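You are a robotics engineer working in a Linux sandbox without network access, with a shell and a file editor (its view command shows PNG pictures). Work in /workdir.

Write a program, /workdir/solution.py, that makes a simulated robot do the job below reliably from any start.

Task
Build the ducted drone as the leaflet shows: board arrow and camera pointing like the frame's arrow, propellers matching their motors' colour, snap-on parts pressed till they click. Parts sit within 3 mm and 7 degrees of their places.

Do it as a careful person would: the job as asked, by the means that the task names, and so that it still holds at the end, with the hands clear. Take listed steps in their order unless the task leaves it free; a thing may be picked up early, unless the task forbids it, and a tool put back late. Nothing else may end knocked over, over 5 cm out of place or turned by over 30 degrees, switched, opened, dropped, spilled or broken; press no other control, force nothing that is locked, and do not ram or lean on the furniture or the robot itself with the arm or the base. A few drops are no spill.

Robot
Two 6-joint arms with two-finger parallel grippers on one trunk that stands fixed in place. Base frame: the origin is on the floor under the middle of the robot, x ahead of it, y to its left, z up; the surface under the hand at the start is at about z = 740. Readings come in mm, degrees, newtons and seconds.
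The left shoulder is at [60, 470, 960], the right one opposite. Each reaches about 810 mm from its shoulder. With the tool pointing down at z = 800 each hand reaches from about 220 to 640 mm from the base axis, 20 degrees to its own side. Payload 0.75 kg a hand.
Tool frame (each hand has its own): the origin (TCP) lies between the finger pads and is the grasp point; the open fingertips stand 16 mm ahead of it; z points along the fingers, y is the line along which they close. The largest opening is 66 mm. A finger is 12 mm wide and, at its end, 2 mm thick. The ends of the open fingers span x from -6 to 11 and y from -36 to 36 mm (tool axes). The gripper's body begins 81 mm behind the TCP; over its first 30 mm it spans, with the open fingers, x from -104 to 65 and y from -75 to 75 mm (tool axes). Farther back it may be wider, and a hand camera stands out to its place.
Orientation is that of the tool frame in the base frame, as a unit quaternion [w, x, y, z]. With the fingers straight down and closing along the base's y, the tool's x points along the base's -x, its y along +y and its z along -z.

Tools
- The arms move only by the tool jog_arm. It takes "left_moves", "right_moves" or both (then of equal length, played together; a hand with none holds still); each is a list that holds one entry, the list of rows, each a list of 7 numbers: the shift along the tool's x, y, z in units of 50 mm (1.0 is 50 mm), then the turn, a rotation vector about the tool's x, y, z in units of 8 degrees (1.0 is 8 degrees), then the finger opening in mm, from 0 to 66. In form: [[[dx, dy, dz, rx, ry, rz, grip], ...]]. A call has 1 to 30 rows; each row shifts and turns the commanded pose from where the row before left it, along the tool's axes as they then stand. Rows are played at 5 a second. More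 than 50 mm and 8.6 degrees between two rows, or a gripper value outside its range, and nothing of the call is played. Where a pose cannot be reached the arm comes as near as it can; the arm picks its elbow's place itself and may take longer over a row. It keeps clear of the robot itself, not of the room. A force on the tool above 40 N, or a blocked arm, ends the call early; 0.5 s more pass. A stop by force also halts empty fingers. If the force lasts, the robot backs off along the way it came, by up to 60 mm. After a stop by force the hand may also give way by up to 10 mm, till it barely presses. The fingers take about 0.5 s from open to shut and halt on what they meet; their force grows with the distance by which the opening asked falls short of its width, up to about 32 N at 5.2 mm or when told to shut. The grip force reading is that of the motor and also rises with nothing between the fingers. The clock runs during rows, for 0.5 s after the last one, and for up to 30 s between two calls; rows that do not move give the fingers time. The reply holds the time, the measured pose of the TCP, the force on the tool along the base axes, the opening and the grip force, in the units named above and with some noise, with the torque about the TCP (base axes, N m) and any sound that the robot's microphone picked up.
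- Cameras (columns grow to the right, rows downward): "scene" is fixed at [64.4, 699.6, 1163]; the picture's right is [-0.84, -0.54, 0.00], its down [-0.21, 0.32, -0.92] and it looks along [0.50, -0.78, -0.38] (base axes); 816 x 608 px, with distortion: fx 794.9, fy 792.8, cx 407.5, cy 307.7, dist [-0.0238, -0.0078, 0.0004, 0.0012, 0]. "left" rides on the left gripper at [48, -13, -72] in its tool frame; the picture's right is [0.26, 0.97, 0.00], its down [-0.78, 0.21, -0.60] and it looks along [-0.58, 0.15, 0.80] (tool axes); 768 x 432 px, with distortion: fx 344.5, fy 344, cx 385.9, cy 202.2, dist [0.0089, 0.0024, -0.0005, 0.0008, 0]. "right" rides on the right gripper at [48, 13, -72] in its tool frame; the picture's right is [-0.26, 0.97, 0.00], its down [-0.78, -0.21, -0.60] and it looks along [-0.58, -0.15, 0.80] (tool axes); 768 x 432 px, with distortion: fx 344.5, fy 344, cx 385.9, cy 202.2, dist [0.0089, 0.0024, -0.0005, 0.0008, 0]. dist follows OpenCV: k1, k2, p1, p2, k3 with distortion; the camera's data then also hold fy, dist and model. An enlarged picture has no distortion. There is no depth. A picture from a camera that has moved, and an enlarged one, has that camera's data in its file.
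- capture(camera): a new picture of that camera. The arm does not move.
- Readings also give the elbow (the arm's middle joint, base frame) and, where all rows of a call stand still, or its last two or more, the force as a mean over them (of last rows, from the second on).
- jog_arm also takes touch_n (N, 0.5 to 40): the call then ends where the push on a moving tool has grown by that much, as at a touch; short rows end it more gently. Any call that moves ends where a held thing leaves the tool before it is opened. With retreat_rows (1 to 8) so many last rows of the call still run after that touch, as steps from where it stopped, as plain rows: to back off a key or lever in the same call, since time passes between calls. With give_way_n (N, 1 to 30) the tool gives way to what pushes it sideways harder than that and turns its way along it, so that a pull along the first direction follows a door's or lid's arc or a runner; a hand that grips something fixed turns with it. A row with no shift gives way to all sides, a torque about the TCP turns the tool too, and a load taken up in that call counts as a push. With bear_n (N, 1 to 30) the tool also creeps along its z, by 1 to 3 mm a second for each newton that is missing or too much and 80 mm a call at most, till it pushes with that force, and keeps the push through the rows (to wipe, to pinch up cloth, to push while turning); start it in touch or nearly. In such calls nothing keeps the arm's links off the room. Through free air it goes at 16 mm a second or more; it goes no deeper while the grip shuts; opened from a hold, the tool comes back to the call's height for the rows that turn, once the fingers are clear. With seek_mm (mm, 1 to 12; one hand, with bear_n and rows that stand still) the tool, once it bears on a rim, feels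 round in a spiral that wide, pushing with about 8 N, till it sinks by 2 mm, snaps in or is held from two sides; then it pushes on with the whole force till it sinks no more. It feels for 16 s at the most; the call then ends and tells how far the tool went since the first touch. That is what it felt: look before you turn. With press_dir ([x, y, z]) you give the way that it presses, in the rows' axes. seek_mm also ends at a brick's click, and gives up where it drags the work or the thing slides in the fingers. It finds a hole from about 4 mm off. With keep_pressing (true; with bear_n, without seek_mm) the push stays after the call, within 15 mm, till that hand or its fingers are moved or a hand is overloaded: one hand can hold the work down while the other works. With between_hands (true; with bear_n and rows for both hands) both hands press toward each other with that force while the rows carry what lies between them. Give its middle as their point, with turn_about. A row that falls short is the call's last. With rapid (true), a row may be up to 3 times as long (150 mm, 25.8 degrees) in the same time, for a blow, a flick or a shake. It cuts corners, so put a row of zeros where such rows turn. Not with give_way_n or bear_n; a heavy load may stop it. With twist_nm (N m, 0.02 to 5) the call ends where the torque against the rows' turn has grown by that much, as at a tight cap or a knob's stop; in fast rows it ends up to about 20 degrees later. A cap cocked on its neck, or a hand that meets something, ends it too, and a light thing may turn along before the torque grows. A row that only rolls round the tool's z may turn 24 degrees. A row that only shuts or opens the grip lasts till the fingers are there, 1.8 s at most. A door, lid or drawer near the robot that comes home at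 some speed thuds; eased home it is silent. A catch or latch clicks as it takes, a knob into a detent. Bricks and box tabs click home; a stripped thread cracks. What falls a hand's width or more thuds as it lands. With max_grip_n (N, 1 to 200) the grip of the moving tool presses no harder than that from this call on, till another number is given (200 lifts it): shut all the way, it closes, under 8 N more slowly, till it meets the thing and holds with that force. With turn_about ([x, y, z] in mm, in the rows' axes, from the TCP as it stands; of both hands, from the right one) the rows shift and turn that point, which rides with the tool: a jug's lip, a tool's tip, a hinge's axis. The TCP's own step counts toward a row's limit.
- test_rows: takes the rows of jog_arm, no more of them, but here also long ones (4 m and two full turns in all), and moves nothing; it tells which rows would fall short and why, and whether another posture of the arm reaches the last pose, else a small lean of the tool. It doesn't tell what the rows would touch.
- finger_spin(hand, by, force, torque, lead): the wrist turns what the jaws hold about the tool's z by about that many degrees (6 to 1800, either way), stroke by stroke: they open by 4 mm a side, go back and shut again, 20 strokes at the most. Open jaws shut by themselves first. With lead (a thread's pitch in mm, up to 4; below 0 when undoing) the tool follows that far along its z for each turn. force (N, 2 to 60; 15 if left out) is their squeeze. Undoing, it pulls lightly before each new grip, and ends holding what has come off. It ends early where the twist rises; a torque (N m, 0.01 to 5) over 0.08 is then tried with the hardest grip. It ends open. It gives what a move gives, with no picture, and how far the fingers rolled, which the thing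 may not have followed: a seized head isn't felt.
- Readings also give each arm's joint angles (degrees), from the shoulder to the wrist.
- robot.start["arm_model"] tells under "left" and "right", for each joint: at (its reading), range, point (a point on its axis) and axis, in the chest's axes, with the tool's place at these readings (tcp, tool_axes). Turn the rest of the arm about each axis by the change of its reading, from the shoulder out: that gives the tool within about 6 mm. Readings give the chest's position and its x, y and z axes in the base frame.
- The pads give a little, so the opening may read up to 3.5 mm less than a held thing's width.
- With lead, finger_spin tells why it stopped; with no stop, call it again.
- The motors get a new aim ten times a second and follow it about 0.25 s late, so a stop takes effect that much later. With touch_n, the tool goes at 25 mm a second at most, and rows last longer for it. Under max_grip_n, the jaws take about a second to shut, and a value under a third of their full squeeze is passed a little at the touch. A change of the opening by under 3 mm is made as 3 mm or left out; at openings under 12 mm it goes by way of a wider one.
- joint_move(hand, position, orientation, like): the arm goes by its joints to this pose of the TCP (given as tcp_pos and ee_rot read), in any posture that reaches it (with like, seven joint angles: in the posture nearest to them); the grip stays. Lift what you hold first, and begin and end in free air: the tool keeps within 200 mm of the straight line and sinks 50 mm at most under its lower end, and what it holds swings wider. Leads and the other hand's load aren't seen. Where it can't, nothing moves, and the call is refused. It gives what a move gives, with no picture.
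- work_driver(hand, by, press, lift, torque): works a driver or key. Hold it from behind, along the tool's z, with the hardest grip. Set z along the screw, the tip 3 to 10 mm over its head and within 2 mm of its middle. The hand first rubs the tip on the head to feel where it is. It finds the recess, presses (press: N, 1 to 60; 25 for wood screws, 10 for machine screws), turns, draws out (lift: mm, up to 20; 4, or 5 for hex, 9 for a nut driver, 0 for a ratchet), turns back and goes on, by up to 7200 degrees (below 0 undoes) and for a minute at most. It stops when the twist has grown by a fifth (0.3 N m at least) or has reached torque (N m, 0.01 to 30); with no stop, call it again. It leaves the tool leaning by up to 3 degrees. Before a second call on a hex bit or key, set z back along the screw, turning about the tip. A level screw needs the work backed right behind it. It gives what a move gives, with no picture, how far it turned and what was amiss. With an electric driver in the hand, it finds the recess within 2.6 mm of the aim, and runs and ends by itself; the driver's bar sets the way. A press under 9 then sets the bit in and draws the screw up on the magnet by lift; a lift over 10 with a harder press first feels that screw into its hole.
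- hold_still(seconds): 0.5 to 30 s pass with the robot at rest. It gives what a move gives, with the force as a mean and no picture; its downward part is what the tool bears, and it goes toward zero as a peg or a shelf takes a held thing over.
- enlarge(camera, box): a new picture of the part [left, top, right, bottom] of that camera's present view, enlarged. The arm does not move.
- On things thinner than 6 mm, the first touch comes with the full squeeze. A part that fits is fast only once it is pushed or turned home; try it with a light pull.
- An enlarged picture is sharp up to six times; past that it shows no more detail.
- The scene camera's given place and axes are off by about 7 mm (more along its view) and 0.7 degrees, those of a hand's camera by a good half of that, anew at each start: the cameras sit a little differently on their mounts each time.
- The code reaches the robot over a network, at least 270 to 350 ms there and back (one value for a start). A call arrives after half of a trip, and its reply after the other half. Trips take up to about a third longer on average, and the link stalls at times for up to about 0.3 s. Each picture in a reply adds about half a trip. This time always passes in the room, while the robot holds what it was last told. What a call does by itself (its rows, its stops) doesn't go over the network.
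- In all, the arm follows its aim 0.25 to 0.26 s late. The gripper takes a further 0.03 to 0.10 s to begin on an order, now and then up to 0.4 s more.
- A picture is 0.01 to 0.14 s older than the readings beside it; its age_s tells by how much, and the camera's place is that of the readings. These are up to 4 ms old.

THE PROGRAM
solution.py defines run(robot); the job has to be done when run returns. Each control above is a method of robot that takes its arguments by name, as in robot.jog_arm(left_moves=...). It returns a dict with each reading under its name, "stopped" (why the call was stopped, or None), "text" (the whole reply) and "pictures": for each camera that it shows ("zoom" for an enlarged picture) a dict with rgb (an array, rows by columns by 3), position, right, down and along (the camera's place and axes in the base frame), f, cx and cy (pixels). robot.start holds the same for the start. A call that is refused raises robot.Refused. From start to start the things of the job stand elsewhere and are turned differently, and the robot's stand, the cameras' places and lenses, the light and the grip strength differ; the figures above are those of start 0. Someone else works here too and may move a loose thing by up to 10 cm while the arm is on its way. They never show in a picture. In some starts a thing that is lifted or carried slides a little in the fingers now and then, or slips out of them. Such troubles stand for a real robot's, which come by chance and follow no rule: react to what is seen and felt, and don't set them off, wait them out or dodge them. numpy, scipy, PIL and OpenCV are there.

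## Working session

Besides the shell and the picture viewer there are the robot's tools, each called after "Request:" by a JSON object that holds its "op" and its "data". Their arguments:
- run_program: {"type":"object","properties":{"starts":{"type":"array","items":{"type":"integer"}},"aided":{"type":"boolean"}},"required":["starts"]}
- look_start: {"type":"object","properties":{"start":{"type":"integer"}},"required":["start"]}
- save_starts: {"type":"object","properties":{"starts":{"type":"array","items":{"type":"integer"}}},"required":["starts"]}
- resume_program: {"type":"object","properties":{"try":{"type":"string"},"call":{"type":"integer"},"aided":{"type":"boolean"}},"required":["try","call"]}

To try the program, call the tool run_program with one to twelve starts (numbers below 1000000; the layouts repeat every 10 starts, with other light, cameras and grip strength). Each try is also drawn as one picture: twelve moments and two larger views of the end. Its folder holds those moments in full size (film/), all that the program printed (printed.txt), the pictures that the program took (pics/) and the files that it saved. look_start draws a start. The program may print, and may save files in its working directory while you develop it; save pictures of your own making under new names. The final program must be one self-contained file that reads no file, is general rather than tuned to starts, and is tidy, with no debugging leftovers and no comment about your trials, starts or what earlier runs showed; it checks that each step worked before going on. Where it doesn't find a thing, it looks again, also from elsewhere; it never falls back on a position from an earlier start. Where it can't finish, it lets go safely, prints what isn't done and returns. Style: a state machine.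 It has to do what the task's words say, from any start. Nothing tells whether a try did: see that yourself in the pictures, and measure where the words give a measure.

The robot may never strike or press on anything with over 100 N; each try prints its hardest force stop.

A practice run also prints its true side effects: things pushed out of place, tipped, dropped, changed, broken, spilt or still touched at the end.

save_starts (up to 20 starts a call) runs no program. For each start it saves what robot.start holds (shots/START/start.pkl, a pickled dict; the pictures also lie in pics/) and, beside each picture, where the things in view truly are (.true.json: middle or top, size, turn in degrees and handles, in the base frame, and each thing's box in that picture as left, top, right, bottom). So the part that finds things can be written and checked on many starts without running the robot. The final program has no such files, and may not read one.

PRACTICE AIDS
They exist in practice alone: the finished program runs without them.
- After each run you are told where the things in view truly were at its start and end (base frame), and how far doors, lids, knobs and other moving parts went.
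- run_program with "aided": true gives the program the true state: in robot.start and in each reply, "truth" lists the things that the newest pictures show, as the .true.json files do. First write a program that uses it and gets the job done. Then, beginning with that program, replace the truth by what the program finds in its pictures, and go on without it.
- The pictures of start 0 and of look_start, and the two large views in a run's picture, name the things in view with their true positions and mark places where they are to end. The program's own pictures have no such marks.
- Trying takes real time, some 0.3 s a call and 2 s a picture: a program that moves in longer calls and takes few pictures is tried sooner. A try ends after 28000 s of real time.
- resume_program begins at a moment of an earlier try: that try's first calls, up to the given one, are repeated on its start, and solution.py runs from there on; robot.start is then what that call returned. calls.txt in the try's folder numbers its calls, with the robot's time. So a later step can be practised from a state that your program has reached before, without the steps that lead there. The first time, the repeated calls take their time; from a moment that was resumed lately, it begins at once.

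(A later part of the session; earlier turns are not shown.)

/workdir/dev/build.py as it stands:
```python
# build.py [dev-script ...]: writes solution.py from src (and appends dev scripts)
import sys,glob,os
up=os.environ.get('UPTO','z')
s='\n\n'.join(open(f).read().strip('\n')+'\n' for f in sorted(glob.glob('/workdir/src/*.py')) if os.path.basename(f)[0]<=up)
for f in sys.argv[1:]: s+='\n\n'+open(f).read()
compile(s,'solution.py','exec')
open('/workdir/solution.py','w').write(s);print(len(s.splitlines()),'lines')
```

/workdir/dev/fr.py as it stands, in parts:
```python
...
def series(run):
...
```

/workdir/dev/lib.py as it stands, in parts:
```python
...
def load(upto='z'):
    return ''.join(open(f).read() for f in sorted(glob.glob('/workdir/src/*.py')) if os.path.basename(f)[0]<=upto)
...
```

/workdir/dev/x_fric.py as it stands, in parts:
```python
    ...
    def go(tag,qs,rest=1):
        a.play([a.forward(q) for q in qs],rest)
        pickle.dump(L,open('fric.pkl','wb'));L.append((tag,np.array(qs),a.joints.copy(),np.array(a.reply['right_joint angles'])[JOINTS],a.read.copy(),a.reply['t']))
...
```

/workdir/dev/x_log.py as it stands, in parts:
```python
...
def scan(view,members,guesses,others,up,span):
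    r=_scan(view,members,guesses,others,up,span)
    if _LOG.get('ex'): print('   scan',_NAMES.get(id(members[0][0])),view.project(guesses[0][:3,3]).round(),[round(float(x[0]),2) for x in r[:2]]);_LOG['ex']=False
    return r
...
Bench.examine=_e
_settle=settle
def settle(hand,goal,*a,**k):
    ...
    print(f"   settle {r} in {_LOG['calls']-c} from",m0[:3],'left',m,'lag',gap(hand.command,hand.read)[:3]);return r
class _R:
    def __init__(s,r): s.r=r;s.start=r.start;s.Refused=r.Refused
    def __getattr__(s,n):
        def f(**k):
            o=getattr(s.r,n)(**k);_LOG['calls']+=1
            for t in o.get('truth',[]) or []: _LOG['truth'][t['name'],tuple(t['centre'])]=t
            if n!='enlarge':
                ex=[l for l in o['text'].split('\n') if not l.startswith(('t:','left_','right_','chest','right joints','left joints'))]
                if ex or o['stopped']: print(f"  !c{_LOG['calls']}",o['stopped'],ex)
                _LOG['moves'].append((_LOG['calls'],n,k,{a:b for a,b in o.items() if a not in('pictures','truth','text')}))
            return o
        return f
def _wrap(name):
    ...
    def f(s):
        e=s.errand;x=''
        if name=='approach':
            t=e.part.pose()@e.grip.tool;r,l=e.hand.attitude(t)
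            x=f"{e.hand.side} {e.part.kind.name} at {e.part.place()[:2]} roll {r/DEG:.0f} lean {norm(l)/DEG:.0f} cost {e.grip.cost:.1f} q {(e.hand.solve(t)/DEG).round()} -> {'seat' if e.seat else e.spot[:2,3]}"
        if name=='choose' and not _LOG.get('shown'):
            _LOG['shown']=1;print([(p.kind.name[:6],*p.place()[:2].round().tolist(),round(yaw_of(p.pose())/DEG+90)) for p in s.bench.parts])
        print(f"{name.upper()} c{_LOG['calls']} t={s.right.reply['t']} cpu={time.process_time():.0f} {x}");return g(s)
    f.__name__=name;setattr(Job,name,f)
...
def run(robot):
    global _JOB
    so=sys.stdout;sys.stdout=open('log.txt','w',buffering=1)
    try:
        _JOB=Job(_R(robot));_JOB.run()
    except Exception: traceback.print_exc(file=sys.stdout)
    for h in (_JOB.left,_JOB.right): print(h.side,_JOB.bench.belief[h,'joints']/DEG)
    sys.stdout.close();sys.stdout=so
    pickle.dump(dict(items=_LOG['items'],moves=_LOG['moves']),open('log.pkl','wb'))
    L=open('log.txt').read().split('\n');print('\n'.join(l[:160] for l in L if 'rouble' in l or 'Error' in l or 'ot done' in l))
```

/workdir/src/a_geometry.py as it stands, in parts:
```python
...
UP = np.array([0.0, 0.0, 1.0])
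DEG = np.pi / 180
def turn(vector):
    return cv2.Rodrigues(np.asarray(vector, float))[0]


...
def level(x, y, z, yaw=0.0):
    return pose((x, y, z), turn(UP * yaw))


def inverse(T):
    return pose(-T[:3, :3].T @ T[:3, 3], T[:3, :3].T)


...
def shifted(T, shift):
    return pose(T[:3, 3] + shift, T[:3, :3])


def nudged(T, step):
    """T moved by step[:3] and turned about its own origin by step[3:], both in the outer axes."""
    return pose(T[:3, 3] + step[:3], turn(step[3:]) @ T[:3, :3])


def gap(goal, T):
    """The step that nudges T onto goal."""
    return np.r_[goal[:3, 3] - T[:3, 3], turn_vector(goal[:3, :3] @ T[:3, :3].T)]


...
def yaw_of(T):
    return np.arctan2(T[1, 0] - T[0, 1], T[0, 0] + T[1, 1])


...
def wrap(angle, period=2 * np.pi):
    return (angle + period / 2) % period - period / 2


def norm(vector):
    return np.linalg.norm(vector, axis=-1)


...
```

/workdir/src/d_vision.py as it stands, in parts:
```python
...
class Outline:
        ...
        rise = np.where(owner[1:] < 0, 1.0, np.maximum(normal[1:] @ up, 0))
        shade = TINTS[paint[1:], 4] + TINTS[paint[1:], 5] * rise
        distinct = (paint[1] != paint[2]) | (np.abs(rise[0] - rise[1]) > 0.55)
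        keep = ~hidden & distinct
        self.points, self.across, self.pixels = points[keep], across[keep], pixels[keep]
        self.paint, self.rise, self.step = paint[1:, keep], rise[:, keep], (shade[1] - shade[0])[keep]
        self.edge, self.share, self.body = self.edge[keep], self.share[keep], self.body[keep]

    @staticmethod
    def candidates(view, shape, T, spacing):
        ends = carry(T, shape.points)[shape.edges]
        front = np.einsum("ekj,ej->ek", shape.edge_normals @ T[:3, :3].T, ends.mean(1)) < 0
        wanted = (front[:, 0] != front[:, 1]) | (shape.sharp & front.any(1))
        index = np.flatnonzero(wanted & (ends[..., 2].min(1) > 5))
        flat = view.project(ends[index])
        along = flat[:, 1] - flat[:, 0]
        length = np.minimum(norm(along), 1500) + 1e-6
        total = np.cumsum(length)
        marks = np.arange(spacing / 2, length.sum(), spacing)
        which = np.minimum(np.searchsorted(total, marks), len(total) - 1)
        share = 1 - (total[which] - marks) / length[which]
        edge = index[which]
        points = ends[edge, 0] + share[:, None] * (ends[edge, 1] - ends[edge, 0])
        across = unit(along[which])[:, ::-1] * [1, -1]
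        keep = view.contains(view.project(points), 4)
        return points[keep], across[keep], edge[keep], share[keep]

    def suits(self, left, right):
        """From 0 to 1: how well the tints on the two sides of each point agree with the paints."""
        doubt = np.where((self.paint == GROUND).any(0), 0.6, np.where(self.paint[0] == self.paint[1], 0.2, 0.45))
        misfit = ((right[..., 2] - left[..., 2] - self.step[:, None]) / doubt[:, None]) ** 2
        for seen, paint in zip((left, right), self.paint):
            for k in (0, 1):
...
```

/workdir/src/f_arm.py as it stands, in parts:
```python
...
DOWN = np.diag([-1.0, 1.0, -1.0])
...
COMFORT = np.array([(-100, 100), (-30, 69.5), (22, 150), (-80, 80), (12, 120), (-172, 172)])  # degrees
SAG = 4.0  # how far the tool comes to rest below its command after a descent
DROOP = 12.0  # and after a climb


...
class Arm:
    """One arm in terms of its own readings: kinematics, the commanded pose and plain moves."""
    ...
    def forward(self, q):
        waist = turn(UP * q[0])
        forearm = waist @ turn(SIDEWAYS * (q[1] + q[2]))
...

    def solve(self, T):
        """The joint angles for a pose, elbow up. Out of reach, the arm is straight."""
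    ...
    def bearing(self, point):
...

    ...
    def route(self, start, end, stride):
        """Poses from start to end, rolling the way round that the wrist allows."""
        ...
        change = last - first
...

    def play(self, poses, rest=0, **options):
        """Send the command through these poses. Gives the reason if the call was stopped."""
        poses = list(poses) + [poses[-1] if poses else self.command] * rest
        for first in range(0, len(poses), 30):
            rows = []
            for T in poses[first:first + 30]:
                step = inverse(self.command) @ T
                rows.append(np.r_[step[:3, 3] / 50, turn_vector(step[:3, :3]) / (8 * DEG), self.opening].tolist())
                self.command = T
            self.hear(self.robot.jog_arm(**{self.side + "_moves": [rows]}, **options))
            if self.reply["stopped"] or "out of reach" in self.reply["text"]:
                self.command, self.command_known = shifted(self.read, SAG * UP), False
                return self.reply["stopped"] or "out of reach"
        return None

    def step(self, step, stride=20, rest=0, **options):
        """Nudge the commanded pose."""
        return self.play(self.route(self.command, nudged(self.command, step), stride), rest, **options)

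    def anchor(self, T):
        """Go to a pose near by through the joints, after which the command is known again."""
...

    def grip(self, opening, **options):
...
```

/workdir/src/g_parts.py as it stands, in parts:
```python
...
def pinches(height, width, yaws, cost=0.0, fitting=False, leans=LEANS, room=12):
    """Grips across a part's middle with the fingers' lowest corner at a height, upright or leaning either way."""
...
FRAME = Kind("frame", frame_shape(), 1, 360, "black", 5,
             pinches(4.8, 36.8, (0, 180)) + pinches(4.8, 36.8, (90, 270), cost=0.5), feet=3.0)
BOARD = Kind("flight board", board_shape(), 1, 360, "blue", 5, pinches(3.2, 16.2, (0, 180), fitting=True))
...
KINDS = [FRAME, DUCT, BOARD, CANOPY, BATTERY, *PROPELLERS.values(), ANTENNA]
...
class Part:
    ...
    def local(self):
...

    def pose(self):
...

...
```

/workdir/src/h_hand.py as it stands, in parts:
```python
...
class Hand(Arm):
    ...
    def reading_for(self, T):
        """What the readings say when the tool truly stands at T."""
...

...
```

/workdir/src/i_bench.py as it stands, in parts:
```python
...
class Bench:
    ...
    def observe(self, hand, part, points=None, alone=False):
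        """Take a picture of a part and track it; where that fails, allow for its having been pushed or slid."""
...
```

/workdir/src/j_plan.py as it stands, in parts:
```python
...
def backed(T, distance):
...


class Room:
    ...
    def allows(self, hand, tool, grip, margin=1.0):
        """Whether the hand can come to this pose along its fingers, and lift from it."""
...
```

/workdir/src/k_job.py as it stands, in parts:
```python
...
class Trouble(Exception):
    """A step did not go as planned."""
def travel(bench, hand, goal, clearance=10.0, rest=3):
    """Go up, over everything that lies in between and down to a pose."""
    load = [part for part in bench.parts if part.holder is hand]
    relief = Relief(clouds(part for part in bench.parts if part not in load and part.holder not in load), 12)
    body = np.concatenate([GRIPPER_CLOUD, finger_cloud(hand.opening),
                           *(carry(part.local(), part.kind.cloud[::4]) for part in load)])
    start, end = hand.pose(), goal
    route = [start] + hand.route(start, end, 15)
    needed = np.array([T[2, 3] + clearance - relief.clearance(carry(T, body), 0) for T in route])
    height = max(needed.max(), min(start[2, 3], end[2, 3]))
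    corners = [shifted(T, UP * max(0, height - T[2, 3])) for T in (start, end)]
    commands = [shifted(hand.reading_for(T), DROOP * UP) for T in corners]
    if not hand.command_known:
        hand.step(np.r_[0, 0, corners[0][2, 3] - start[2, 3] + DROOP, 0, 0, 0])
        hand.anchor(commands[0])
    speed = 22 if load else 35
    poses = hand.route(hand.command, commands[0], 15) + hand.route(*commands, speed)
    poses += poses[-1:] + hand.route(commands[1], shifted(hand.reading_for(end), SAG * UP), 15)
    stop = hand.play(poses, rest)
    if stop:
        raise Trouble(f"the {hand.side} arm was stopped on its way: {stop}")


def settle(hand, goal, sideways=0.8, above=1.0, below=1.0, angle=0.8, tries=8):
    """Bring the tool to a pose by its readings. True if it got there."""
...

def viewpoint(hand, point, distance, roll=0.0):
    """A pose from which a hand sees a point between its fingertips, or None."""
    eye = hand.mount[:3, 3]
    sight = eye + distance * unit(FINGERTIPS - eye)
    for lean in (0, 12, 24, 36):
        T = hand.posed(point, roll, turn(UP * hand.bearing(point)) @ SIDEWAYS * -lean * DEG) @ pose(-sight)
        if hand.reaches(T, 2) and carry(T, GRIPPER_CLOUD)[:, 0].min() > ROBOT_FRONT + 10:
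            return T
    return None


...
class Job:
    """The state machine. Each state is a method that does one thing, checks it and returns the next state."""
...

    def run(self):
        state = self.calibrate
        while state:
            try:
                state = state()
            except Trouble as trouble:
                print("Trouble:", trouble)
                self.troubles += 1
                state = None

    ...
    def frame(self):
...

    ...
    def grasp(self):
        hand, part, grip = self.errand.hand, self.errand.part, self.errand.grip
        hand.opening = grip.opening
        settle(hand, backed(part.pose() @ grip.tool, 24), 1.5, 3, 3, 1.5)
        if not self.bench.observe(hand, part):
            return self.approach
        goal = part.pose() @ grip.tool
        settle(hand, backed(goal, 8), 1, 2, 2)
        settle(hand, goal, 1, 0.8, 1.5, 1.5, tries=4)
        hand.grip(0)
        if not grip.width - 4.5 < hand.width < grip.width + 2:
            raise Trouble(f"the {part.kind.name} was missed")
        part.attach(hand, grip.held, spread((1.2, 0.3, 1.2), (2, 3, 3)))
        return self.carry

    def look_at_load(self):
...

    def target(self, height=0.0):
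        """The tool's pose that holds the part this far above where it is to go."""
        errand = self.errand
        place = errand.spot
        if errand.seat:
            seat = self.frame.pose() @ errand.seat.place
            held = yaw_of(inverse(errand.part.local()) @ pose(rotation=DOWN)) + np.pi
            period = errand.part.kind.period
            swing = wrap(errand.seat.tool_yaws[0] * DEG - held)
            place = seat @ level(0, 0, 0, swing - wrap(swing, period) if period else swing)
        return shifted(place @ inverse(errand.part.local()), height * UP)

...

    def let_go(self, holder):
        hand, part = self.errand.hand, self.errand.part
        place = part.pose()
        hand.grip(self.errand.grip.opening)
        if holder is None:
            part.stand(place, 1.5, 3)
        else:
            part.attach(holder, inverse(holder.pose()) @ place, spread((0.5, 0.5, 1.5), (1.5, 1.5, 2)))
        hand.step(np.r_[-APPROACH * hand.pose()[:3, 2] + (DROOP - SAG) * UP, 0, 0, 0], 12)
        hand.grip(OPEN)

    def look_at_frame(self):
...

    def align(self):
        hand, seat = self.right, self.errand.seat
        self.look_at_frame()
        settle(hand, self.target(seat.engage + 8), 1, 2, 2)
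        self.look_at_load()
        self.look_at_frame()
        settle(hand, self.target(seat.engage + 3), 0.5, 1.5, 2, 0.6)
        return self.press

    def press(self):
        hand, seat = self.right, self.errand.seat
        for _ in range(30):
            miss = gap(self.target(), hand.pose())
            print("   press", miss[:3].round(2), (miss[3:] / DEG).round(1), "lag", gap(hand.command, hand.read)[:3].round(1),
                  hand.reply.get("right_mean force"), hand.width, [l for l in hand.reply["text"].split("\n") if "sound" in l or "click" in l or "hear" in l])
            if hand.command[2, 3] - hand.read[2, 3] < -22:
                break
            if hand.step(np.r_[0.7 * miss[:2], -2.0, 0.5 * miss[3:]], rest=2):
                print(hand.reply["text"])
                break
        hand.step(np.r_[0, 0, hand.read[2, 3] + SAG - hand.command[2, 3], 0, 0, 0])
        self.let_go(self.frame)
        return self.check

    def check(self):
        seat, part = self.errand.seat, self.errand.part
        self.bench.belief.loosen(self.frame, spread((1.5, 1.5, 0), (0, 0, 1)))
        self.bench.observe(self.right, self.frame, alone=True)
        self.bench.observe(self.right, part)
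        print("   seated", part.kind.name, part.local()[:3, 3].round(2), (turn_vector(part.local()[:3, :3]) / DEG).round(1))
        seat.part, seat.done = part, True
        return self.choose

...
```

```bash
cd /workdir; python3 -c "import matplotlib; print(matplotlib.__version__)"; cat > dev/fr2.py <<'E'
import sys;sys.path.insert(0,'dev')
from lib import *
class Rb: pass
W=np.full((600,1500,3),255,np.uint8)
for r,run in enumerate(sys.argv[1:]):
    rb=Rb();rb.start=pickle.load(open(f'shots/{int(run.split("start")[1])%20}/start.pkl','rb'));a=Arm(rb,'right')
    L=pickle.load(open(f'runs/{run}/fric.pkl','rb'))
    S=[l for l in L if l[0]=='stair'];c=np.array([l[1][-1] for l in S])/DEG;q=np.array([l[2] for l in S])/DEG
    for j in range(6):
        o=np.array([j*250+125,r*300+150]);m=c[:,j].mean()
        P=(o+np.c_[c[:,j]-m,-(q[:,j]-m)]*65).astype(int)
        cv2.line(W,tuple((o+[-100,100]).tolist()),tuple((o+[100,-100]).tolist()),(200,200,200))
        cv2.polylines(W,[P],False,(0,0,200),1,cv2.LINE_AA)
        for p in P: cv2.circle(W,tuple(p.tolist()),2,(0,0,0),-1)
    for tag in('d1','d2','none'):
        S=[l for l in L if l[0]==tag];e=np.array([gap(l[4],a.forward(l[1][-1])) for l in S]);dq=np.array([l[2]-l[1][-1] for l in S])/DEG
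        print(tag,'mean',e[:,:3].mean(0),'sd',e[:,:3].std(0),'joint mean',dq.mean(0),'sd',dq.std(0))
    for l in L:
        if l[0].startswith('d') and l[0][1] in 'eo': print(l[0],gap(l[4],a.forward(l[1][-1]))[:3],(l[2]-l[1][-1])/DEG) if r==0 else None
cv2.imwrite('/tmp/a.png',W)
E
python3 dev/fr2.py 010_start0 010_start1
```

```text
d1 mean [ -4.26  -3.98 -11.32] sd [0.85 0.57 0.82] joint mean [-0.01  1.2   0.43 -0.08  0.02 -0.02] sd [0.05 0.1  0.2  0.08 0.17 0.13]
d2 mean [ -4.89  -3.89 -10.45] sd [0.93 1.02 1.05] joint mean [ 0.02  0.95  0.68  0.01 -0.15 -0.01] sd [0.11 0.09 0.18 0.07 0.19 0.13]
none mean [ -5.2   -4.46 -12.14] sd [1.72 1.03 1.99] joint mean [ 0.03  1.16  0.69 -0.11 -0.16  0.31] sd [0.15 0.4  0.44 0.04 0.19 0.19]
down [-2.42 -1.66 -2.84] [ 0.04  0.16  0.34 -0.04  0.11  0.18]
desc1 [-2.12 -1.56 -3.14] [ 0.03  0.25  0.27 -0.04  0.11  0.17]
desc1 [-2.22 -1.56 -2.84] [ 0.04  0.2   0.27 -0.04  0.14  0.18]
desc1 [-2.32 -1.36 -2.14] [ 0.06  0.14  0.23 -0.04  0.24  0.21]
desc1 [-2.12 -1.36 -1.74] [ 0.05  0.13  0.17 -0.04  0.32  0.19]
desc1 [-2.22 -1.26 -2.64] [ 0.06  0.22  0.2  -0.04  0.2   0.21]
desc1 [-2.22 -1.26 -1.84] [ 0.06  0.14  0.17 -0.04  0.31  0.21]
desc1 [-2.22 -1.36 -2.14] [ 0.05  0.16  0.2  -0.04  0.26  0.2 ]
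desc1 [-2.22 -1.46 -1.54] [ 0.05  0.09  0.19 -0.04  0.33  0.19]
desc1 [-2.32 -1.56 -1.24] [-0.    0.01  0.26  0.09  0.3   0.07]
desc1 [-2.32 -1.26 -0.94] [ 0.04 -0.05  0.31  0.05  0.21 -0.01]
down [-0.66 -4.46 -0.86] [-0.42 -0.13  0.43  0.1   0.28 -0.5 ]
desc1 [-0.86 -4.16 -0.96] [-0.38 -0.11  0.42  0.1   0.27 -0.46]
desc1 [-0.56 -4.06 -1.66] [-0.37 -0.05  0.47  0.06  0.05 -0.43]
desc1 [-0.66 -4.06 -1.46] [-0.38 -0.02  0.38  0.1   0.22 -0.46]
desc1 [-0.56 -3.46 -1.16] [-0.33  0.02  0.23  0.1   0.33 -0.41]
desc1 [-0.16 -3.46 -1.06] [-0.36  0.06  0.14  0.1   0.38 -0.45]
desc1 [-0.36 -3.26 -0.86] [-0.33  0.04  0.14  0.11  0.41 -0.41]
desc1 [-0.16 -3.46 -1.86] [-0.36  0.15  0.17  0.11  0.26 -0.45]
desc1 [-0.06 -3.16 -1.46] [-0.34  0.15  0.07  0.11  0.36 -0.43]
desc1 [ 0.24 -2.86 -1.56] [-0.34  0.22 -0.04  0.11  0.4  -0.42]
desc1 [ 0.04 -2.86 -1.46] [-0.32  0.19 -0.01  0.11  0.39 -0.41]
down [-2.06 -0.77 -2.92] [ 0.05  0.29  0.14  0.09  0.15 -0.02]
desc4 [-3.06 -1.47 -2.32] [ 0.06  0.05  0.45  0.09  0.08 -0.01]
desc4 [-3.26 -2.07 -2.42] [ 0.02 -0.02  0.6   0.1  -0.   -0.06]
desc4 [-3.06 -1.97 -1.42] [ 0.02 -0.08  0.5   0.1   0.17 -0.07]
desc4 [-2.46 -1.47 -1.82] [ 0.03  0.03  0.38  0.05  0.06 -0.02]
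down [-0.02 -1.8  -0.82] [-0.23  0.28 -0.31  0.15  0.72 -0.33]
desc4 [-0.62 -2.4  -2.02] [-0.22  0.21  0.08  0.11  0.29 -0.3 ]
desc4 [-0.82 -2.4  -2.92] [-0.2   0.29  0.14  0.11  0.15 -0.29]
desc4 [-1.62 -2.8  -2.12] [-0.18  0.08  0.36  0.11  0.14 -0.26]
desc4 [-1.92 -3.4  -3.12] [-0.21  0.1   0.55  0.11 -0.07 -0.3 ]
down [-0.53 -1.89 -2.53] [-0.18  0.31  0.01  0.11  0.26 -0.25]
descslow [-1.13 -2.09 -3.23] [-0.15  0.29  0.19  0.11  0.09 -0.23]
descslow [-2.13 -2.89 -2.63] [-0.16  0.1   0.42  0.16  0.16 -0.27]
descslow [-1.53 -2.39 -2.83] [-0.14  0.19  0.3   0.11  0.09 -0.23]
descslow [-2.03 -2.69 -2.83] [-0.13  0.11  0.45  0.11  0.01 -0.22]
down [-2.2  -1.57 -2.15] [-0.01  0.11  0.29  0.11  0.18 -0.09]
descslow [-2.2  -1.67 -2.25] [-0.02  0.12  0.3   0.11  0.16 -0.11]
descslow [-2.4  -1.97 -2.35] [-0.05  0.15  0.28  0.16  0.26 -0.17]
descslow [-2.2  -1.47 -2.45] [-0.02  0.24  0.13  0.16  0.31 -0.14]
descslow [-2.1  -1.47 -2.85] [-0.01  0.25  0.22  0.11  0.11  0.04]
d1 mean [ -4.36  -4.15 -11.02] sd [0.56 0.3  0.73] joint mean [-0.01  1.11  0.52 -0.09 -0.03  0.09] sd [0.04 0.13 0.16 0.11 0.17 0.16]
d2 mean [ -4.69  -4.13 -10.08] sd [0.47 0.46 0.74] joint mean [-0.05  0.9   0.69  0.08 -0.13 -0.05] sd [0.06 0.08 0.13 0.13 0.17 0.15]
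none mean [-4.58 -4.   -9.96] sd [1.42 1.24 2.46] joint mean [-0.02  0.92  0.63  0.01 -0.07  0.01] sd [0.17 0.36 0.32 0.04 0.19 0.2 ]Traceback (most recent call last):
  File "<string>", line 1, in <module>
    import matplotlib; print(matplotlib.__version__)
    ^^^^^^^^^^^^^^^^^
ModuleNotFoundError: No module named 'matplotlib'
```

View /tmp/a.png

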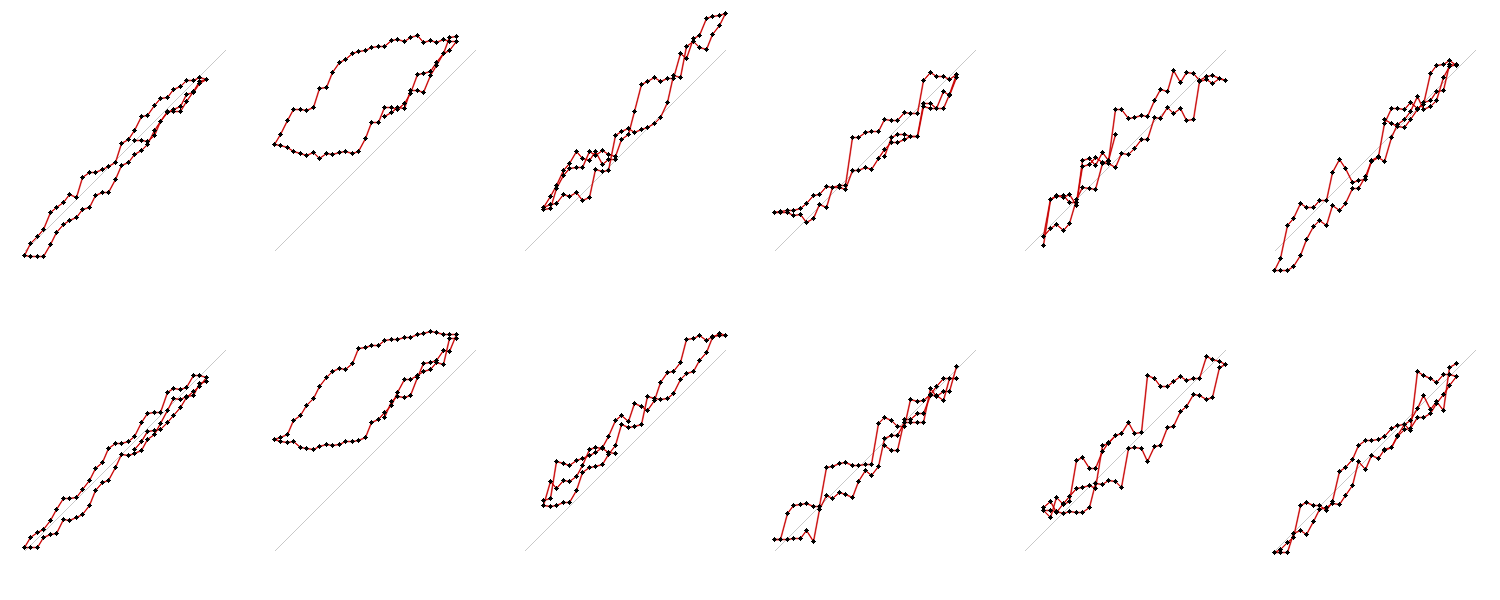

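```bash
cd /workdir; cat > dev/fr3.py <<'E'
import sys;sys.path.insert(0,'dev')
from fr import *
rb=Rb();rb.start=pickle.load(open('shots/0/start.pkl','rb'));a=Arm(rb,'right')
X=[];Y=[];Q=[]
for run in sys.argv[1:]:
    for c,path,q,T,o in series(run)['right']:
        qq=q*DEG;J=np.array([gap(a.forward(qq+1e-5*np.eye(6)[j]),a.forward(qq))/1e-5 for j in range(6)]);J[:,:3]/=1000
        F=np.r_[o.get('right_mean force',o['right_force']),o['right_moment']]
        X.append(q-path[-1]);Y.append(J@F);Q.append(q)
X,Y,Q=map(np.array,(X,Y,Q))
for j in range(6):
    A=np.c_[X[:,j],np.ones(len(X))];s=np.linalg.lstsq(A,Y[:,j],rcond=None)[0];print(j,'Nm/deg, offset',s,'res',np.std(Y[:,j]-A@s).round(2),'sd',Y[:,j].std().round(2),'range',Y[:,j].min().round(2),Y[:,j].max().round(2))
for x,y,q in list(zip(X,Y,Q))[8:40]: print(q[1:3].round(),x,y)
E
python3 dev/fr3.py 008_start0 008_start1
```

```text
0 Nm/deg, offset [ 0.05 -0.04] res 0.39 sd 0.39 range -1.22 1.24
1 Nm/deg, offset [ 0.83 -0.79] res 1.37 sd 1.45 range -4.24 3.03
2 Nm/deg, offset [ 2.19 -0.07] res 2.31 sd 2.47 range -6.53 4.77
3 Nm/deg, offset [0.22 0.03] res 0.11 sd 0.11 range -0.29 0.27
4 Nm/deg, offset [1.49 0.25] res 1.82 sd 1.89 range -5.15 4.13
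5 Nm/deg, offset [0.02 0.01] res 0.05 sd 0.05 range -0.1 0.12
[ 31. 100.] [-0.21  0.25  0.57 -0.27  0.14  0.2 ] [0.01 0.06 2.59 0.12 1.81 0.06]
[ 34. 100.] [ 0.    0.45  0.36 -0.26  0.1   0.35] [-0.37 -0.28  2.02  0.05  1.38  0.11]
[ 34. 100.] [ 0.02  0.66  0.21  0.09 -0.11 -0.12] [-0.02 -1.36 -2.08 -0.11 -0.71 -0.05]
[ 34. 100.] [ 0.03  0.93  0.26  0.34 -0.26 -0.28] [ 0.09 -0.8  -2.26  0.11 -1.02  0.04]
[ 34. 100.] [ 0.03  1.21  0.32  0.46 -0.13 -0.38] [ 0.02  1.2   0.61  0.16 -0.13  0.12]
[ 34. 100.] [ 0.01  1.45  0.41  0.37 -0.02 -0.57] [ 0.17  1.35  0.08  0.15 -0.17  0.03]
[ 34. 100.] [ 0.01  1.6   0.16 -0.1   0.28  0.1 ] [0.08 1.76 1.65 0.16 0.32 0.07]
[ 34. 100.] [ 0.01  1.83 -0.18 -0.24  0.56  0.07] [ 0.    1.18 -0.48 -0.18 -0.54 -0.1 ]
[ 34. 101.] [-0.02  1.   -0.07 -0.36  0.13  0.  ] [ 0.07 -0.96 -2.23 -0.11 -0.91 -0.06]
[ 34. 101.] [ 0.02  0.3   0.14 -0.   -0.46 -0.02] [ 0.01 -1.79 -0.82  0.15 -0.1   0.1 ]
[ 35. 101.] [-0.02  0.3   0.32  0.09 -0.01 -0.02] [-0.21 -0.21  2.08  0.04  1.18  0.07]
[ 35. 100.] [-0.01  0.32  0.38 -0.    0.35  0.03] [-0.39 -0.34  2.35 -0.03  1.52  0.04]
[ 35. 100.] [-0.    0.35  0.36 -0.08  0.25  0.1 ] [-0.21 -0.59  0.62  0.08  0.69  0.07]
[ 17. 130.] [-0.01  0.37 -0.26  0.02  0.29 -0.27] [ 0.23 -1.17 -1.55 -0.01 -0.32 -0.05]
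[ 20. 130.] [-0.05  0.55 -0.3   0.04  0.26 -0.12] [-0.08 -1.23 -0.31 -0.07  0.38 -0.03]
[ 21. 130.] [-0.11  0.44 -0.38  0.18  0.62  0.03] [-0.16 -1.75 -0.18 -0.08  0.48 -0.02]
[ 21. 130.] [-0.09  0.49 -0.32  0.09  0.41 -0.22] [ 0.12 -1.24 -0.58 -0.11  0.23 -0.1 ]
[ 13. 130.] [ 0.13  1.35  0.46 -0.13 -0.06  0.19] [-0.06  2.73  1.24  0.13 -0.5   0.09]
[ 13. 129.] [ 0.22  1.25  0.22 -0.06  0.38  0.11] [ 0.17  2.07  1.38 -0.08 -0.16 -0.09]
[57. 46.] [-0.16  0.82 -0.79  0.05  1.08 -0.07] [-0.36 -0.84  0.99 -0.05  1.61 -0.02]
[60. 45.] [-0.03  0.97 -0.37  0.12  1.01 -0.17] [-0.32  1.93  4.77 -0.05  4.13 -0.05]
[60. 45.] [ 0.08  1.2  -0.31  0.18  0.63 -0.15] [-0.61  2.71  4.71  0.06  3.45  0.02]
[61. 44.] [ 0.17  0.67  0.51  0.13  0.19 -0.  ] [0.07 1.27 4.12 0.27 3.85 0.03]
[61. 44.] [0.23 0.55 0.74 0.17 0.   0.16] [0.02 1.69 4.57 0.2  4.1  0.02]
[63. 42.] [ 0.15  0.98 -0.21  0.24  0.61  0.11] [0.34 1.66 4.04 0.27 3.46 0.02]
[63. 43.] [ 0.11  1.39 -0.63  0.22  0.45  0.18] [ 0.01 -2.84 -3.09 -0.   -1.7   0.02]
[63. 44.] [ 0.09  1.68  0.01  0.13 -0.16  0.23] [ 0.51 -0.4  -1.48  0.18 -1.51  0.04]
[63. 43.] [ 0.05  2.04  0.49  0.19 -0.19  0.18] [ 0.38 -1.27 -5.56  0.12 -5.15  0.08]
[63. 43.] [ 0.1   2.01  0.54 -0.08 -0.13  0.32] [ 0.34 -4.24 -6.53  0.05 -4.68  0.06]
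[ -9. 125.] [ 0.17  1.07 -0.02 -0.07  0.23  0.12] [-0.14  0.04 -2.93  0.01 -1.63  0.03]
[ -9. 125.] [ 0.16  1.04  0.07 -0.07  0.16  0.12] [ 0.16  0.04 -2.92  0.24 -1.59  0.05]
[  4. 115.] [ 0.02  0.14  0.06 -0.05  0.28 -0.24] [ 0.18 -0.89 -0.29 -0.04  0.57 -0.04]
```

```bash
cd /workdir; python3 - <<'E'
import re
def sub(f,a,b,n=1):
    s=open(f).read();assert a in s,(f,a);open(f,'w').write(s.replace(a,b,n))
f='src/f_arm.py'
sub(f,'''SAG = 4.0  # how far the tool comes to rest below its command after a descent
DROOP = 12.0  # and after a climb
''','''NIMBLE, STICKY = [0, 1, 4], [2, 3, 5]  # the joints that follow small steps, and those that move in jerks
STIFFNESS = np.array([100, 265, 227, 20, 37, 20]) * 1e3  # N mm per radian
''')
sub(f,'''    def play(self, poses''','''    @staticmethod
    def leads(q):
        """By how much each joint's command must differ from it before it starts to move back, and on."""
        back = np.array([-0.1, -1.0, -0.55, -0.15, -0.2, -0.15]) * DEG
        on = np.array([0.1, -0.15, -0.3, 0.15, 0.0, 0.15]) * DEG
        back[1], on[1] = back[1] - 0.022 * max(q[1], 0), on[1] - 0.01 * max(q[1], 0)
        return back, on

    def command_for(self, T, climbing):
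        """The command under which the readings come to T, after a climb or a descent."""
        q = self.solve(T)
        back, on = self.leads(q)
        lead = (back + on) / 2
        lead[1] = back[1] if climbing else on[1]
        return self.forward(q + lead)

    def play(self, poses''')
sub(f,"shifted(self.read, SAG * UP), False","self.read, False")
sub(f,'''    def step(self, step, stride=20, rest=0, **options):
        """Nudge the commanded pose."""
        return self.play(self.route(self.command, nudged(self.command, step), stride), rest, **options)
''','''    def slope(self, probe):
        """How a pose that rides on the tool moves with each joint."""
        here = self.forward(self.joints) @ probe
        return np.transpose([gap(self.forward(self.joints + step) @ probe, here) for step in np.eye(6) * 1e-5]) / 1e-5

    def steer(self, miss, probe):
        """Move a pose that rides on the tool by a small step, sparing the sticky joints where the angle allows."""
        slope = self.slope(probe)
        change = np.linalg.solve(slope, miss)
        for joint in STICKY:
            trade = np.eye(6)[joint]
            trade[NIMBLE] = -np.linalg.solve(slope[:3, NIMBLE], slope[:3, joint])
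            if norm(slope[3:] @ trade * change[joint]) < 0.6 * DEG:
                change -= trade * change[joint]
        lead, (back, on) = self.solve(self.command) - self.joints, self.leads(self.joints)
        lead = np.select([change > 0.03 * DEG, change < -0.03 * DEG], [np.maximum(lead, on), np.minimum(lead, back)], lead)
        return self.play(self.route(self.command, self.forward(self.joints + lead + change), 8), rest=1)

    def bear(self, force, probe):
        """Push straight down on what the tool rests on with so many newtons more."""
        q = self.solve(self.command) - self.slope(probe)[2] * force / STIFFNESS
        return self.play(self.route(self.command, self.forward(q), 4), rest=2)

    def climb(self, shift, stride=10):
        """Take up the shoulder's slack, then move the tool by a shift."""
        poses = [self.read] + self.route(self.read, shifted(self.read, shift), stride)
        poses = [self.command_for(T, True) for T in poses]
        return self.play(self.route(self.command, poses[0], 20) + poses[1:])
''')
f='src/g_parts.py'
sub(f,"pinches(4.8, 36.8, (0, 180)) + pinches(4.8, 36.8, (90, 270), cost=0.5), feet=3.0)","pinches(-1.8, 47.5, (0, 180)), feet=3.0)")
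f='src/k_job.py'
s=open(f).read()
a=s.index("    commands = [shifted(hand.reading_for(T), DROOP");b=s.index("def viewpoint")
s=s[:a]+'''    commands = [hand.command_for(hand.reading_for(T), True) for T in corners]
    if corners[0][2, 3] > start[2, 3] + 2:
        checked(hand.climb(UP * (corners[0][2, 3] - start[2, 3]), 10 if load else 20))
    if not hand.command_known:
        hand.anchor(commands[0])
    poses = hand.route(hand.command, commands[1], 22 if load else 35)
    poses += poses[-1:] + hand.route(commands[1], hand.command_for(hand.reading_for(end), False), 15)
    checked(hand.play(poses, rest))


def checked(stop):
    if stop:
        raise Trouble(f"the arm was stopped: {stop}")


def glide(hand, goal, probe, height=0.0, way=UP):
    """Bring a pose that rides on the tool down along a way, until it is this far from its goal or meets something.

    Gives how far from the goal it is along the way, and how far beside the way.
    """
    stalls, last = 0, np.inf
    for _ in range(40):
        miss = gap(goal, hand.pose() @ probe)
        far = -miss[:3] @ way
        stalls = stalls + 1 if far > last - 0.5 else 0
        if far < height + 0.5 or stalls == 3:
            break
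        step, last = min(max(far - height, 1.2), np.clip(0.3 * (far - height), 2, 6)), far
        checked(hand.steer(miss + np.r_[(far - step) * way, 0, 0, 0], probe))
    return far, norm(miss[:3] + far * way)


def hover(hand, goal, probe, height, tolerance, way=UP):
    """Glide until the pose is on the way within a tolerance. True if that worked."""
    for _ in range(4):
        far, aside = glide(hand, goal, probe, height, way)
        if aside < tolerance and abs(far - height) < 2:
            return True
        checked(hand.climb((height + 10 - far) * way))
    return False


'''+s[b:]
a=s.index('        settle(hand, backed(part.pose() @ grip.tool, 24)');b=s.index("        hand.grip(0)")
s=s[:a]+'''        probe, way = inverse(grip.tool), -(part.pose() @ grip.tool)[:3, 2]
        glide(hand, part.pose(), probe, 24, way)
        if not self.bench.observe(hand, part):
            return self.approach
        hover(hand, part.pose(), probe, 7, 1.5, way)
        glide(hand, part.pose(), probe, 0, way)
'''+s[b:]
a=s.index('    def target(self');b=s.index('    def let_go')
s=s[:a]+'''    def target(self):
        """Where the part in the hand is to go."""
        errand = self.errand
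        if not errand.seat:
            return errand.spot
        held = yaw_of(inverse(errand.part.local()) @ pose(rotation=DOWN)) + np.pi
        period = errand.part.kind.period
        swing = wrap(errand.seat.tool_yaws[0] * DEG - held)
        return self.frame.pose() @ errand.seat.place @ level(0, 0, 0, swing - wrap(swing, period) if period else swing)

    def carry(self):
        errand = self.errand
        height = errand.seat.engage + 24 if errand.seat else 20
        travel(self.bench, errand.hand, shifted(self.target(), height * UP) @ inverse(errand.part.local()))
        self.look_at_load()
        return self.align if errand.seat else self.set_down

    # -- putting it down

    def set_down(self):
        hand, part = self.errand.hand, self.errand.part
        glide(hand, self.target(), part.local(), -0.5)
        self.let_go(None)
        self.bench.observe(hand, part)
        return self.choose

'''+s[b:]
s=s.replace("        hand.step(np.r_[-APPROACH * hand.pose()[:3, 2] + (DROOP - SAG) * UP, 0, 0, 0], 12)\n","        checked(hand.climb(-APPROACH * hand.pose()[:3, 2]))\n")
a=s.index('    def align(self');b=s.index('    def check(self')
s=s[:a]+'''    def align(self):
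        hand, seat, part = self.right, self.errand.seat, self.errand.part
        self.look_at_frame()
        glide(hand, self.target(), part.local(), seat.engage + 10)
        self.look_at_load()
        self.look_at_frame()
        hover(hand, self.target(), part.local(), seat.engage + 1.5, 0.6)
        return self.press

    def press(self):
        hand, seat, part = self.right, self.errand.seat, self.errand.part
        far, aside = glide(hand, self.target(), part.local(), -2)
        for k in range(10):
            miss = gap(self.target(), hand.pose() @ part.local())
            print("   press", 4 * k, miss[:3].round(2), (miss[3:] / DEG).round(1), "lag", gap(hand.command, hand.read)[:3].round(1),
                  hand.reply.get("right_mean force"), hand.width)
            if far > seat.engage - 1.5 or hand.bear(4, part.local()):
                break
        hand.play(hand.route(hand.command, hand.command_for(hand.read, False), 8), 2)
        self.bench.observe(hand, part)
        self.let_go(self.frame)
        return self.check

'''+s[b:]
open(f,'w').write(s)
f='dev/x_log.py'
s=open(f).read()
a=s.index('_settle=settle');b=s.index('class _R:')
s=s[:a]+'''_glide=glide
def glide(hand,goal,probe,height=0.0,way=UP):
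    c=_LOG['calls'];tr=[];st=hand.steer
    def rec():
        m=gap(goal,hand.pose()@probe);far=-m[:3]@way;a=m[:3]+far*way;b=hand.bearing(hand.read[:3,3]);a=turn(-b*UP)@a
        tr.append(f"{far:.1f}({a[0]:.1f},{a[1]:.1f})")
    def s2(*a): rec();return st(*a)
    hand.steer=s2
    try: r=_glide(hand,goal,probe,height,way)
    finally: del hand.steer
    rec();print(f"   glide to {height:.1f} c{c}:",' '.join(tr),'ang',gap(goal,hand.pose()@probe)[3:]/DEG);return r
def _reg():
    R={k:v for k,v in globals().items() if isinstance(v,type) and v.__module__==Job.__module__}
    for k in KINDS:
        R[k.name]=k
        for i,g in enumerate(k.grips): R[f'{k.name}/{i}']=g
    return R
def _save(job,path):
    ids={id(v):k for k,v in _reg().items()}
    class P(pickle.Pickler):
        def persistent_id(s,o): return 'robot' if isinstance(o,_R) else 'array' if isinstance(o,np.ndarray) and o.size>200000 else ids.get(id(o))
    P(open(path,'wb')).dump(job)
def _load(path,robot):
    R=dict(_reg(),robot=robot,array=None)
    class U(pickle.Unpickler):
        def persistent_load(s,k): return R[k]
    return U(open(path,'rb')).load()
'''+s[b:]
s=s.replace('''        print(f"{name.upper()} c''','''        if name in('choose','align','press','check','inspect'): _save(s,f"state_{_LOG['calls']}.pkl")
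        print(f"{name.upper()} c''')
s=s.replace("        _JOB=Job(_R(robot));_JOB.run()","""        if 'RESUME' in globals():
            _JOB=_load(RESUME[0],_R(robot));_LOG['calls']=int(RESUME[0].split('_')[-1][:-4]);_JOB.run(getattr(_JOB,RESUME[1]))
        else: _JOB=Job(_R(robot));_JOB.run()""")
s=s.replace("if _LOG.get('ex'): print","if 0 and _LOG.get('ex'): print")
open(f,'w').write(s)
sub('src/k_job.py','''    def run(self):
        state = self.calibrate
''','''    def run(self, state=None):
        state = state or self.calibrate
''')
E
grep -n "SAG\|DROOP\|settle" src/*.py; python3 dev/build.py dev/x_log.py
```

```text
1650 lines
```

Request:
{"op": "run_program", "data": {"starts": [0,1]}}

```text
start 0: the program ran to its end; ended at 224 s after 172 calls; force stops 0; side effects: duct board is still touched; picture: runs/011_start0/film.png
truly, at the start (base frame, mm): ducted drone frame middle [528.0, -92.0, 756.0], turned -90.0 degrees; flight board middle [426.0, -342.0, 746.0], turned -57.0 degrees; propeller duct middle [377.0, 72.0, 753.0], turned -97.0 degrees; propeller duct middle [385.0, -189.0, 753.0], turned -73.0 degrees; propeller duct middle [618.0, -285.0, 753.0], turned -90.0 degrees; propeller duct middle [545.0, 60.0, 753.0], turned -61.0 degrees; push-on propeller middle [428.0, 254.0, 748.0], turned -90.0 degrees; push-on propeller middle [579.0, 239.0, 748.0], turned -93.0 degrees; push-on propeller middle [636.0, 209.0, 748.0], turned -112.0 degrees; push-on propeller middle [521.0, 200.0, 748.0], turned -127.0 degrees; camera canopy middle [683.0, -406.0, 754.0], turned -90.0 degrees; clip-in battery middle [515.0, -414.0, 749.0], turned -4.0 degrees; video antenna middle [708.0, 199.0, 762.0], turned -86.0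 degrees; thumb nut middle [450.0, 337.0, 746.0], turned -90.0 degrees; thumb nut middle [508.0, 337.0, 746.0], turned -90.0 degrees; spacer middle [450.0, 387.0, 752.0], turned -90.0 degrees
truly, at the end (base frame, mm): ducted drone frame middle [406.0, -178.0, 756.0], turned -52.0 degrees; flight board middle [413.0, -208.0, 803.0], turned -52.0 degrees; propeller duct middle [377.0, 72.0, 753.0], turned -97.0 degrees; propeller duct middle [336.0, -342.0, 753.0], turned -89.0 degrees; propeller duct middle [618.0, -285.0, 753.0], turned -90.0 degrees; propeller duct middle [545.0, 60.0, 753.0], turned -61.0 degrees; push-on propeller middle [428.0, 254.0, 748.0], turned -90.0 degrees; push-on propeller middle [579.0, 239.0, 748.0], turned -93.0 degrees; push-on propeller middle [636.0, 209.0, 748.0], turned -112.0 degrees; push-on propeller middle [521.0, 200.0, 748.0], turned -127.0 degrees; camera canopy middle [683.0, -406.0, 754.0], turned -90.0 degrees; clip-in battery middle [515.0, -414.0, 749.0], turned -4.0 degrees; video antenna middle [708.0, 199.0, 762.0], turned -86.0 degrees; spacer middle [450.0, 387.0, 752.0], turned -90.0 degrees; thumb nut middle [450.0, 337.0, 746.0], turned -90.0 degrees; top plate middle [480.0, 475.0, 748.0], turned -95.0 degrees
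Trouble: the arm was stopped: out of reach

start 1: the program ran to its end; ended at 98 s after 83 calls; force stops 0; side effects: none; picture: runs/011_start1/film.png
truly, at the start (base frame, mm): ducted drone frame middle [569.0, -67.0, 756.0], turned -87.0 degrees; flight board middle [467.0, -438.0, 746.0], turned -65.0 degrees; propeller duct middle [441.0, 78.0, 753.0], turned -105.0 degrees; propeller duct middle [453.0, -256.0, 753.0], turned -80.0 degrees; propeller duct middle [599.0, -266.0, 753.0], turned -89.0 degrees; propeller duct middle [566.0, 97.0, 753.0], turned -68.0 degrees; push-on propeller middle [455.0, 263.0, 748.0], turned -86.0 degrees; push-on propeller middle [580.0, 255.0, 748.0], turned -115.0 degrees; push-on propeller middle [660.0, 179.0, 748.0], turned -108.0 degrees; push-on propeller middle [421.0, 207.0, 748.0], turned -87.0 degrees; camera canopy middle [583.0, -395.0, 754.0], turned -110.0 degrees; clip-in battery middle [502.0, -362.0, 749.0], turned 16.0 degrees; video antenna middle [722.0, 244.0, 762.0], turned -120.0 degrees; thumb nut middle [450.0, 337.0, 746.0], turned -90.0 degrees; spacer middle [450.0, 387.0, 752.0], turned -90.0 degrees; thumb nut middle [508.0, 337.0, 746.0], turned -90.0 degrees
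truly, at the end (base frame, mm): ducted drone frame middle [569.0, -67.0, 756.0], turned -87.0 degrees; propeller duct middle [441.0, 78.0, 753.0], turned -105.0 degrees; propeller duct middle [453.0, -256.0, 753.0], turned -80.0 degrees; propeller duct middle [599.0, -266.0, 753.0], turned -89.0 degrees; propeller duct middle [566.0, 97.0, 753.0], turned -68.0 degrees; push-on propeller middle [455.0, 263.0, 748.0], turned -86.0 degrees; push-on propeller middle [580.0, 255.0, 748.0], turned -115.0 degrees; push-on propeller middle [660.0, 179.0, 748.0], turned -108.0 degrees; push-on propeller middle [421.0, 207.0, 748.0], turned -87.0 degrees; camera canopy middle [583.0, -395.0, 754.0], turned -110.0 degrees; video antenna middle [722.0, 244.0, 762.0], turned -120.0 degrees; spacer middle [450.0, 387.0, 752.0], turned -90.0 degrees; thumb nut middle [450.0, 337.0, 746.0], turned -90.0 degrees; top plate middle [480.0, 475.0, 748.0], turned -95.0 degrees; spacer middle [508.0, 387.0, 752.0], turned -90.0 degrees; thumb nut middle [508.0, 337.0, 746.0], turned -90.0 degrees
Trouble: not found: battery
```

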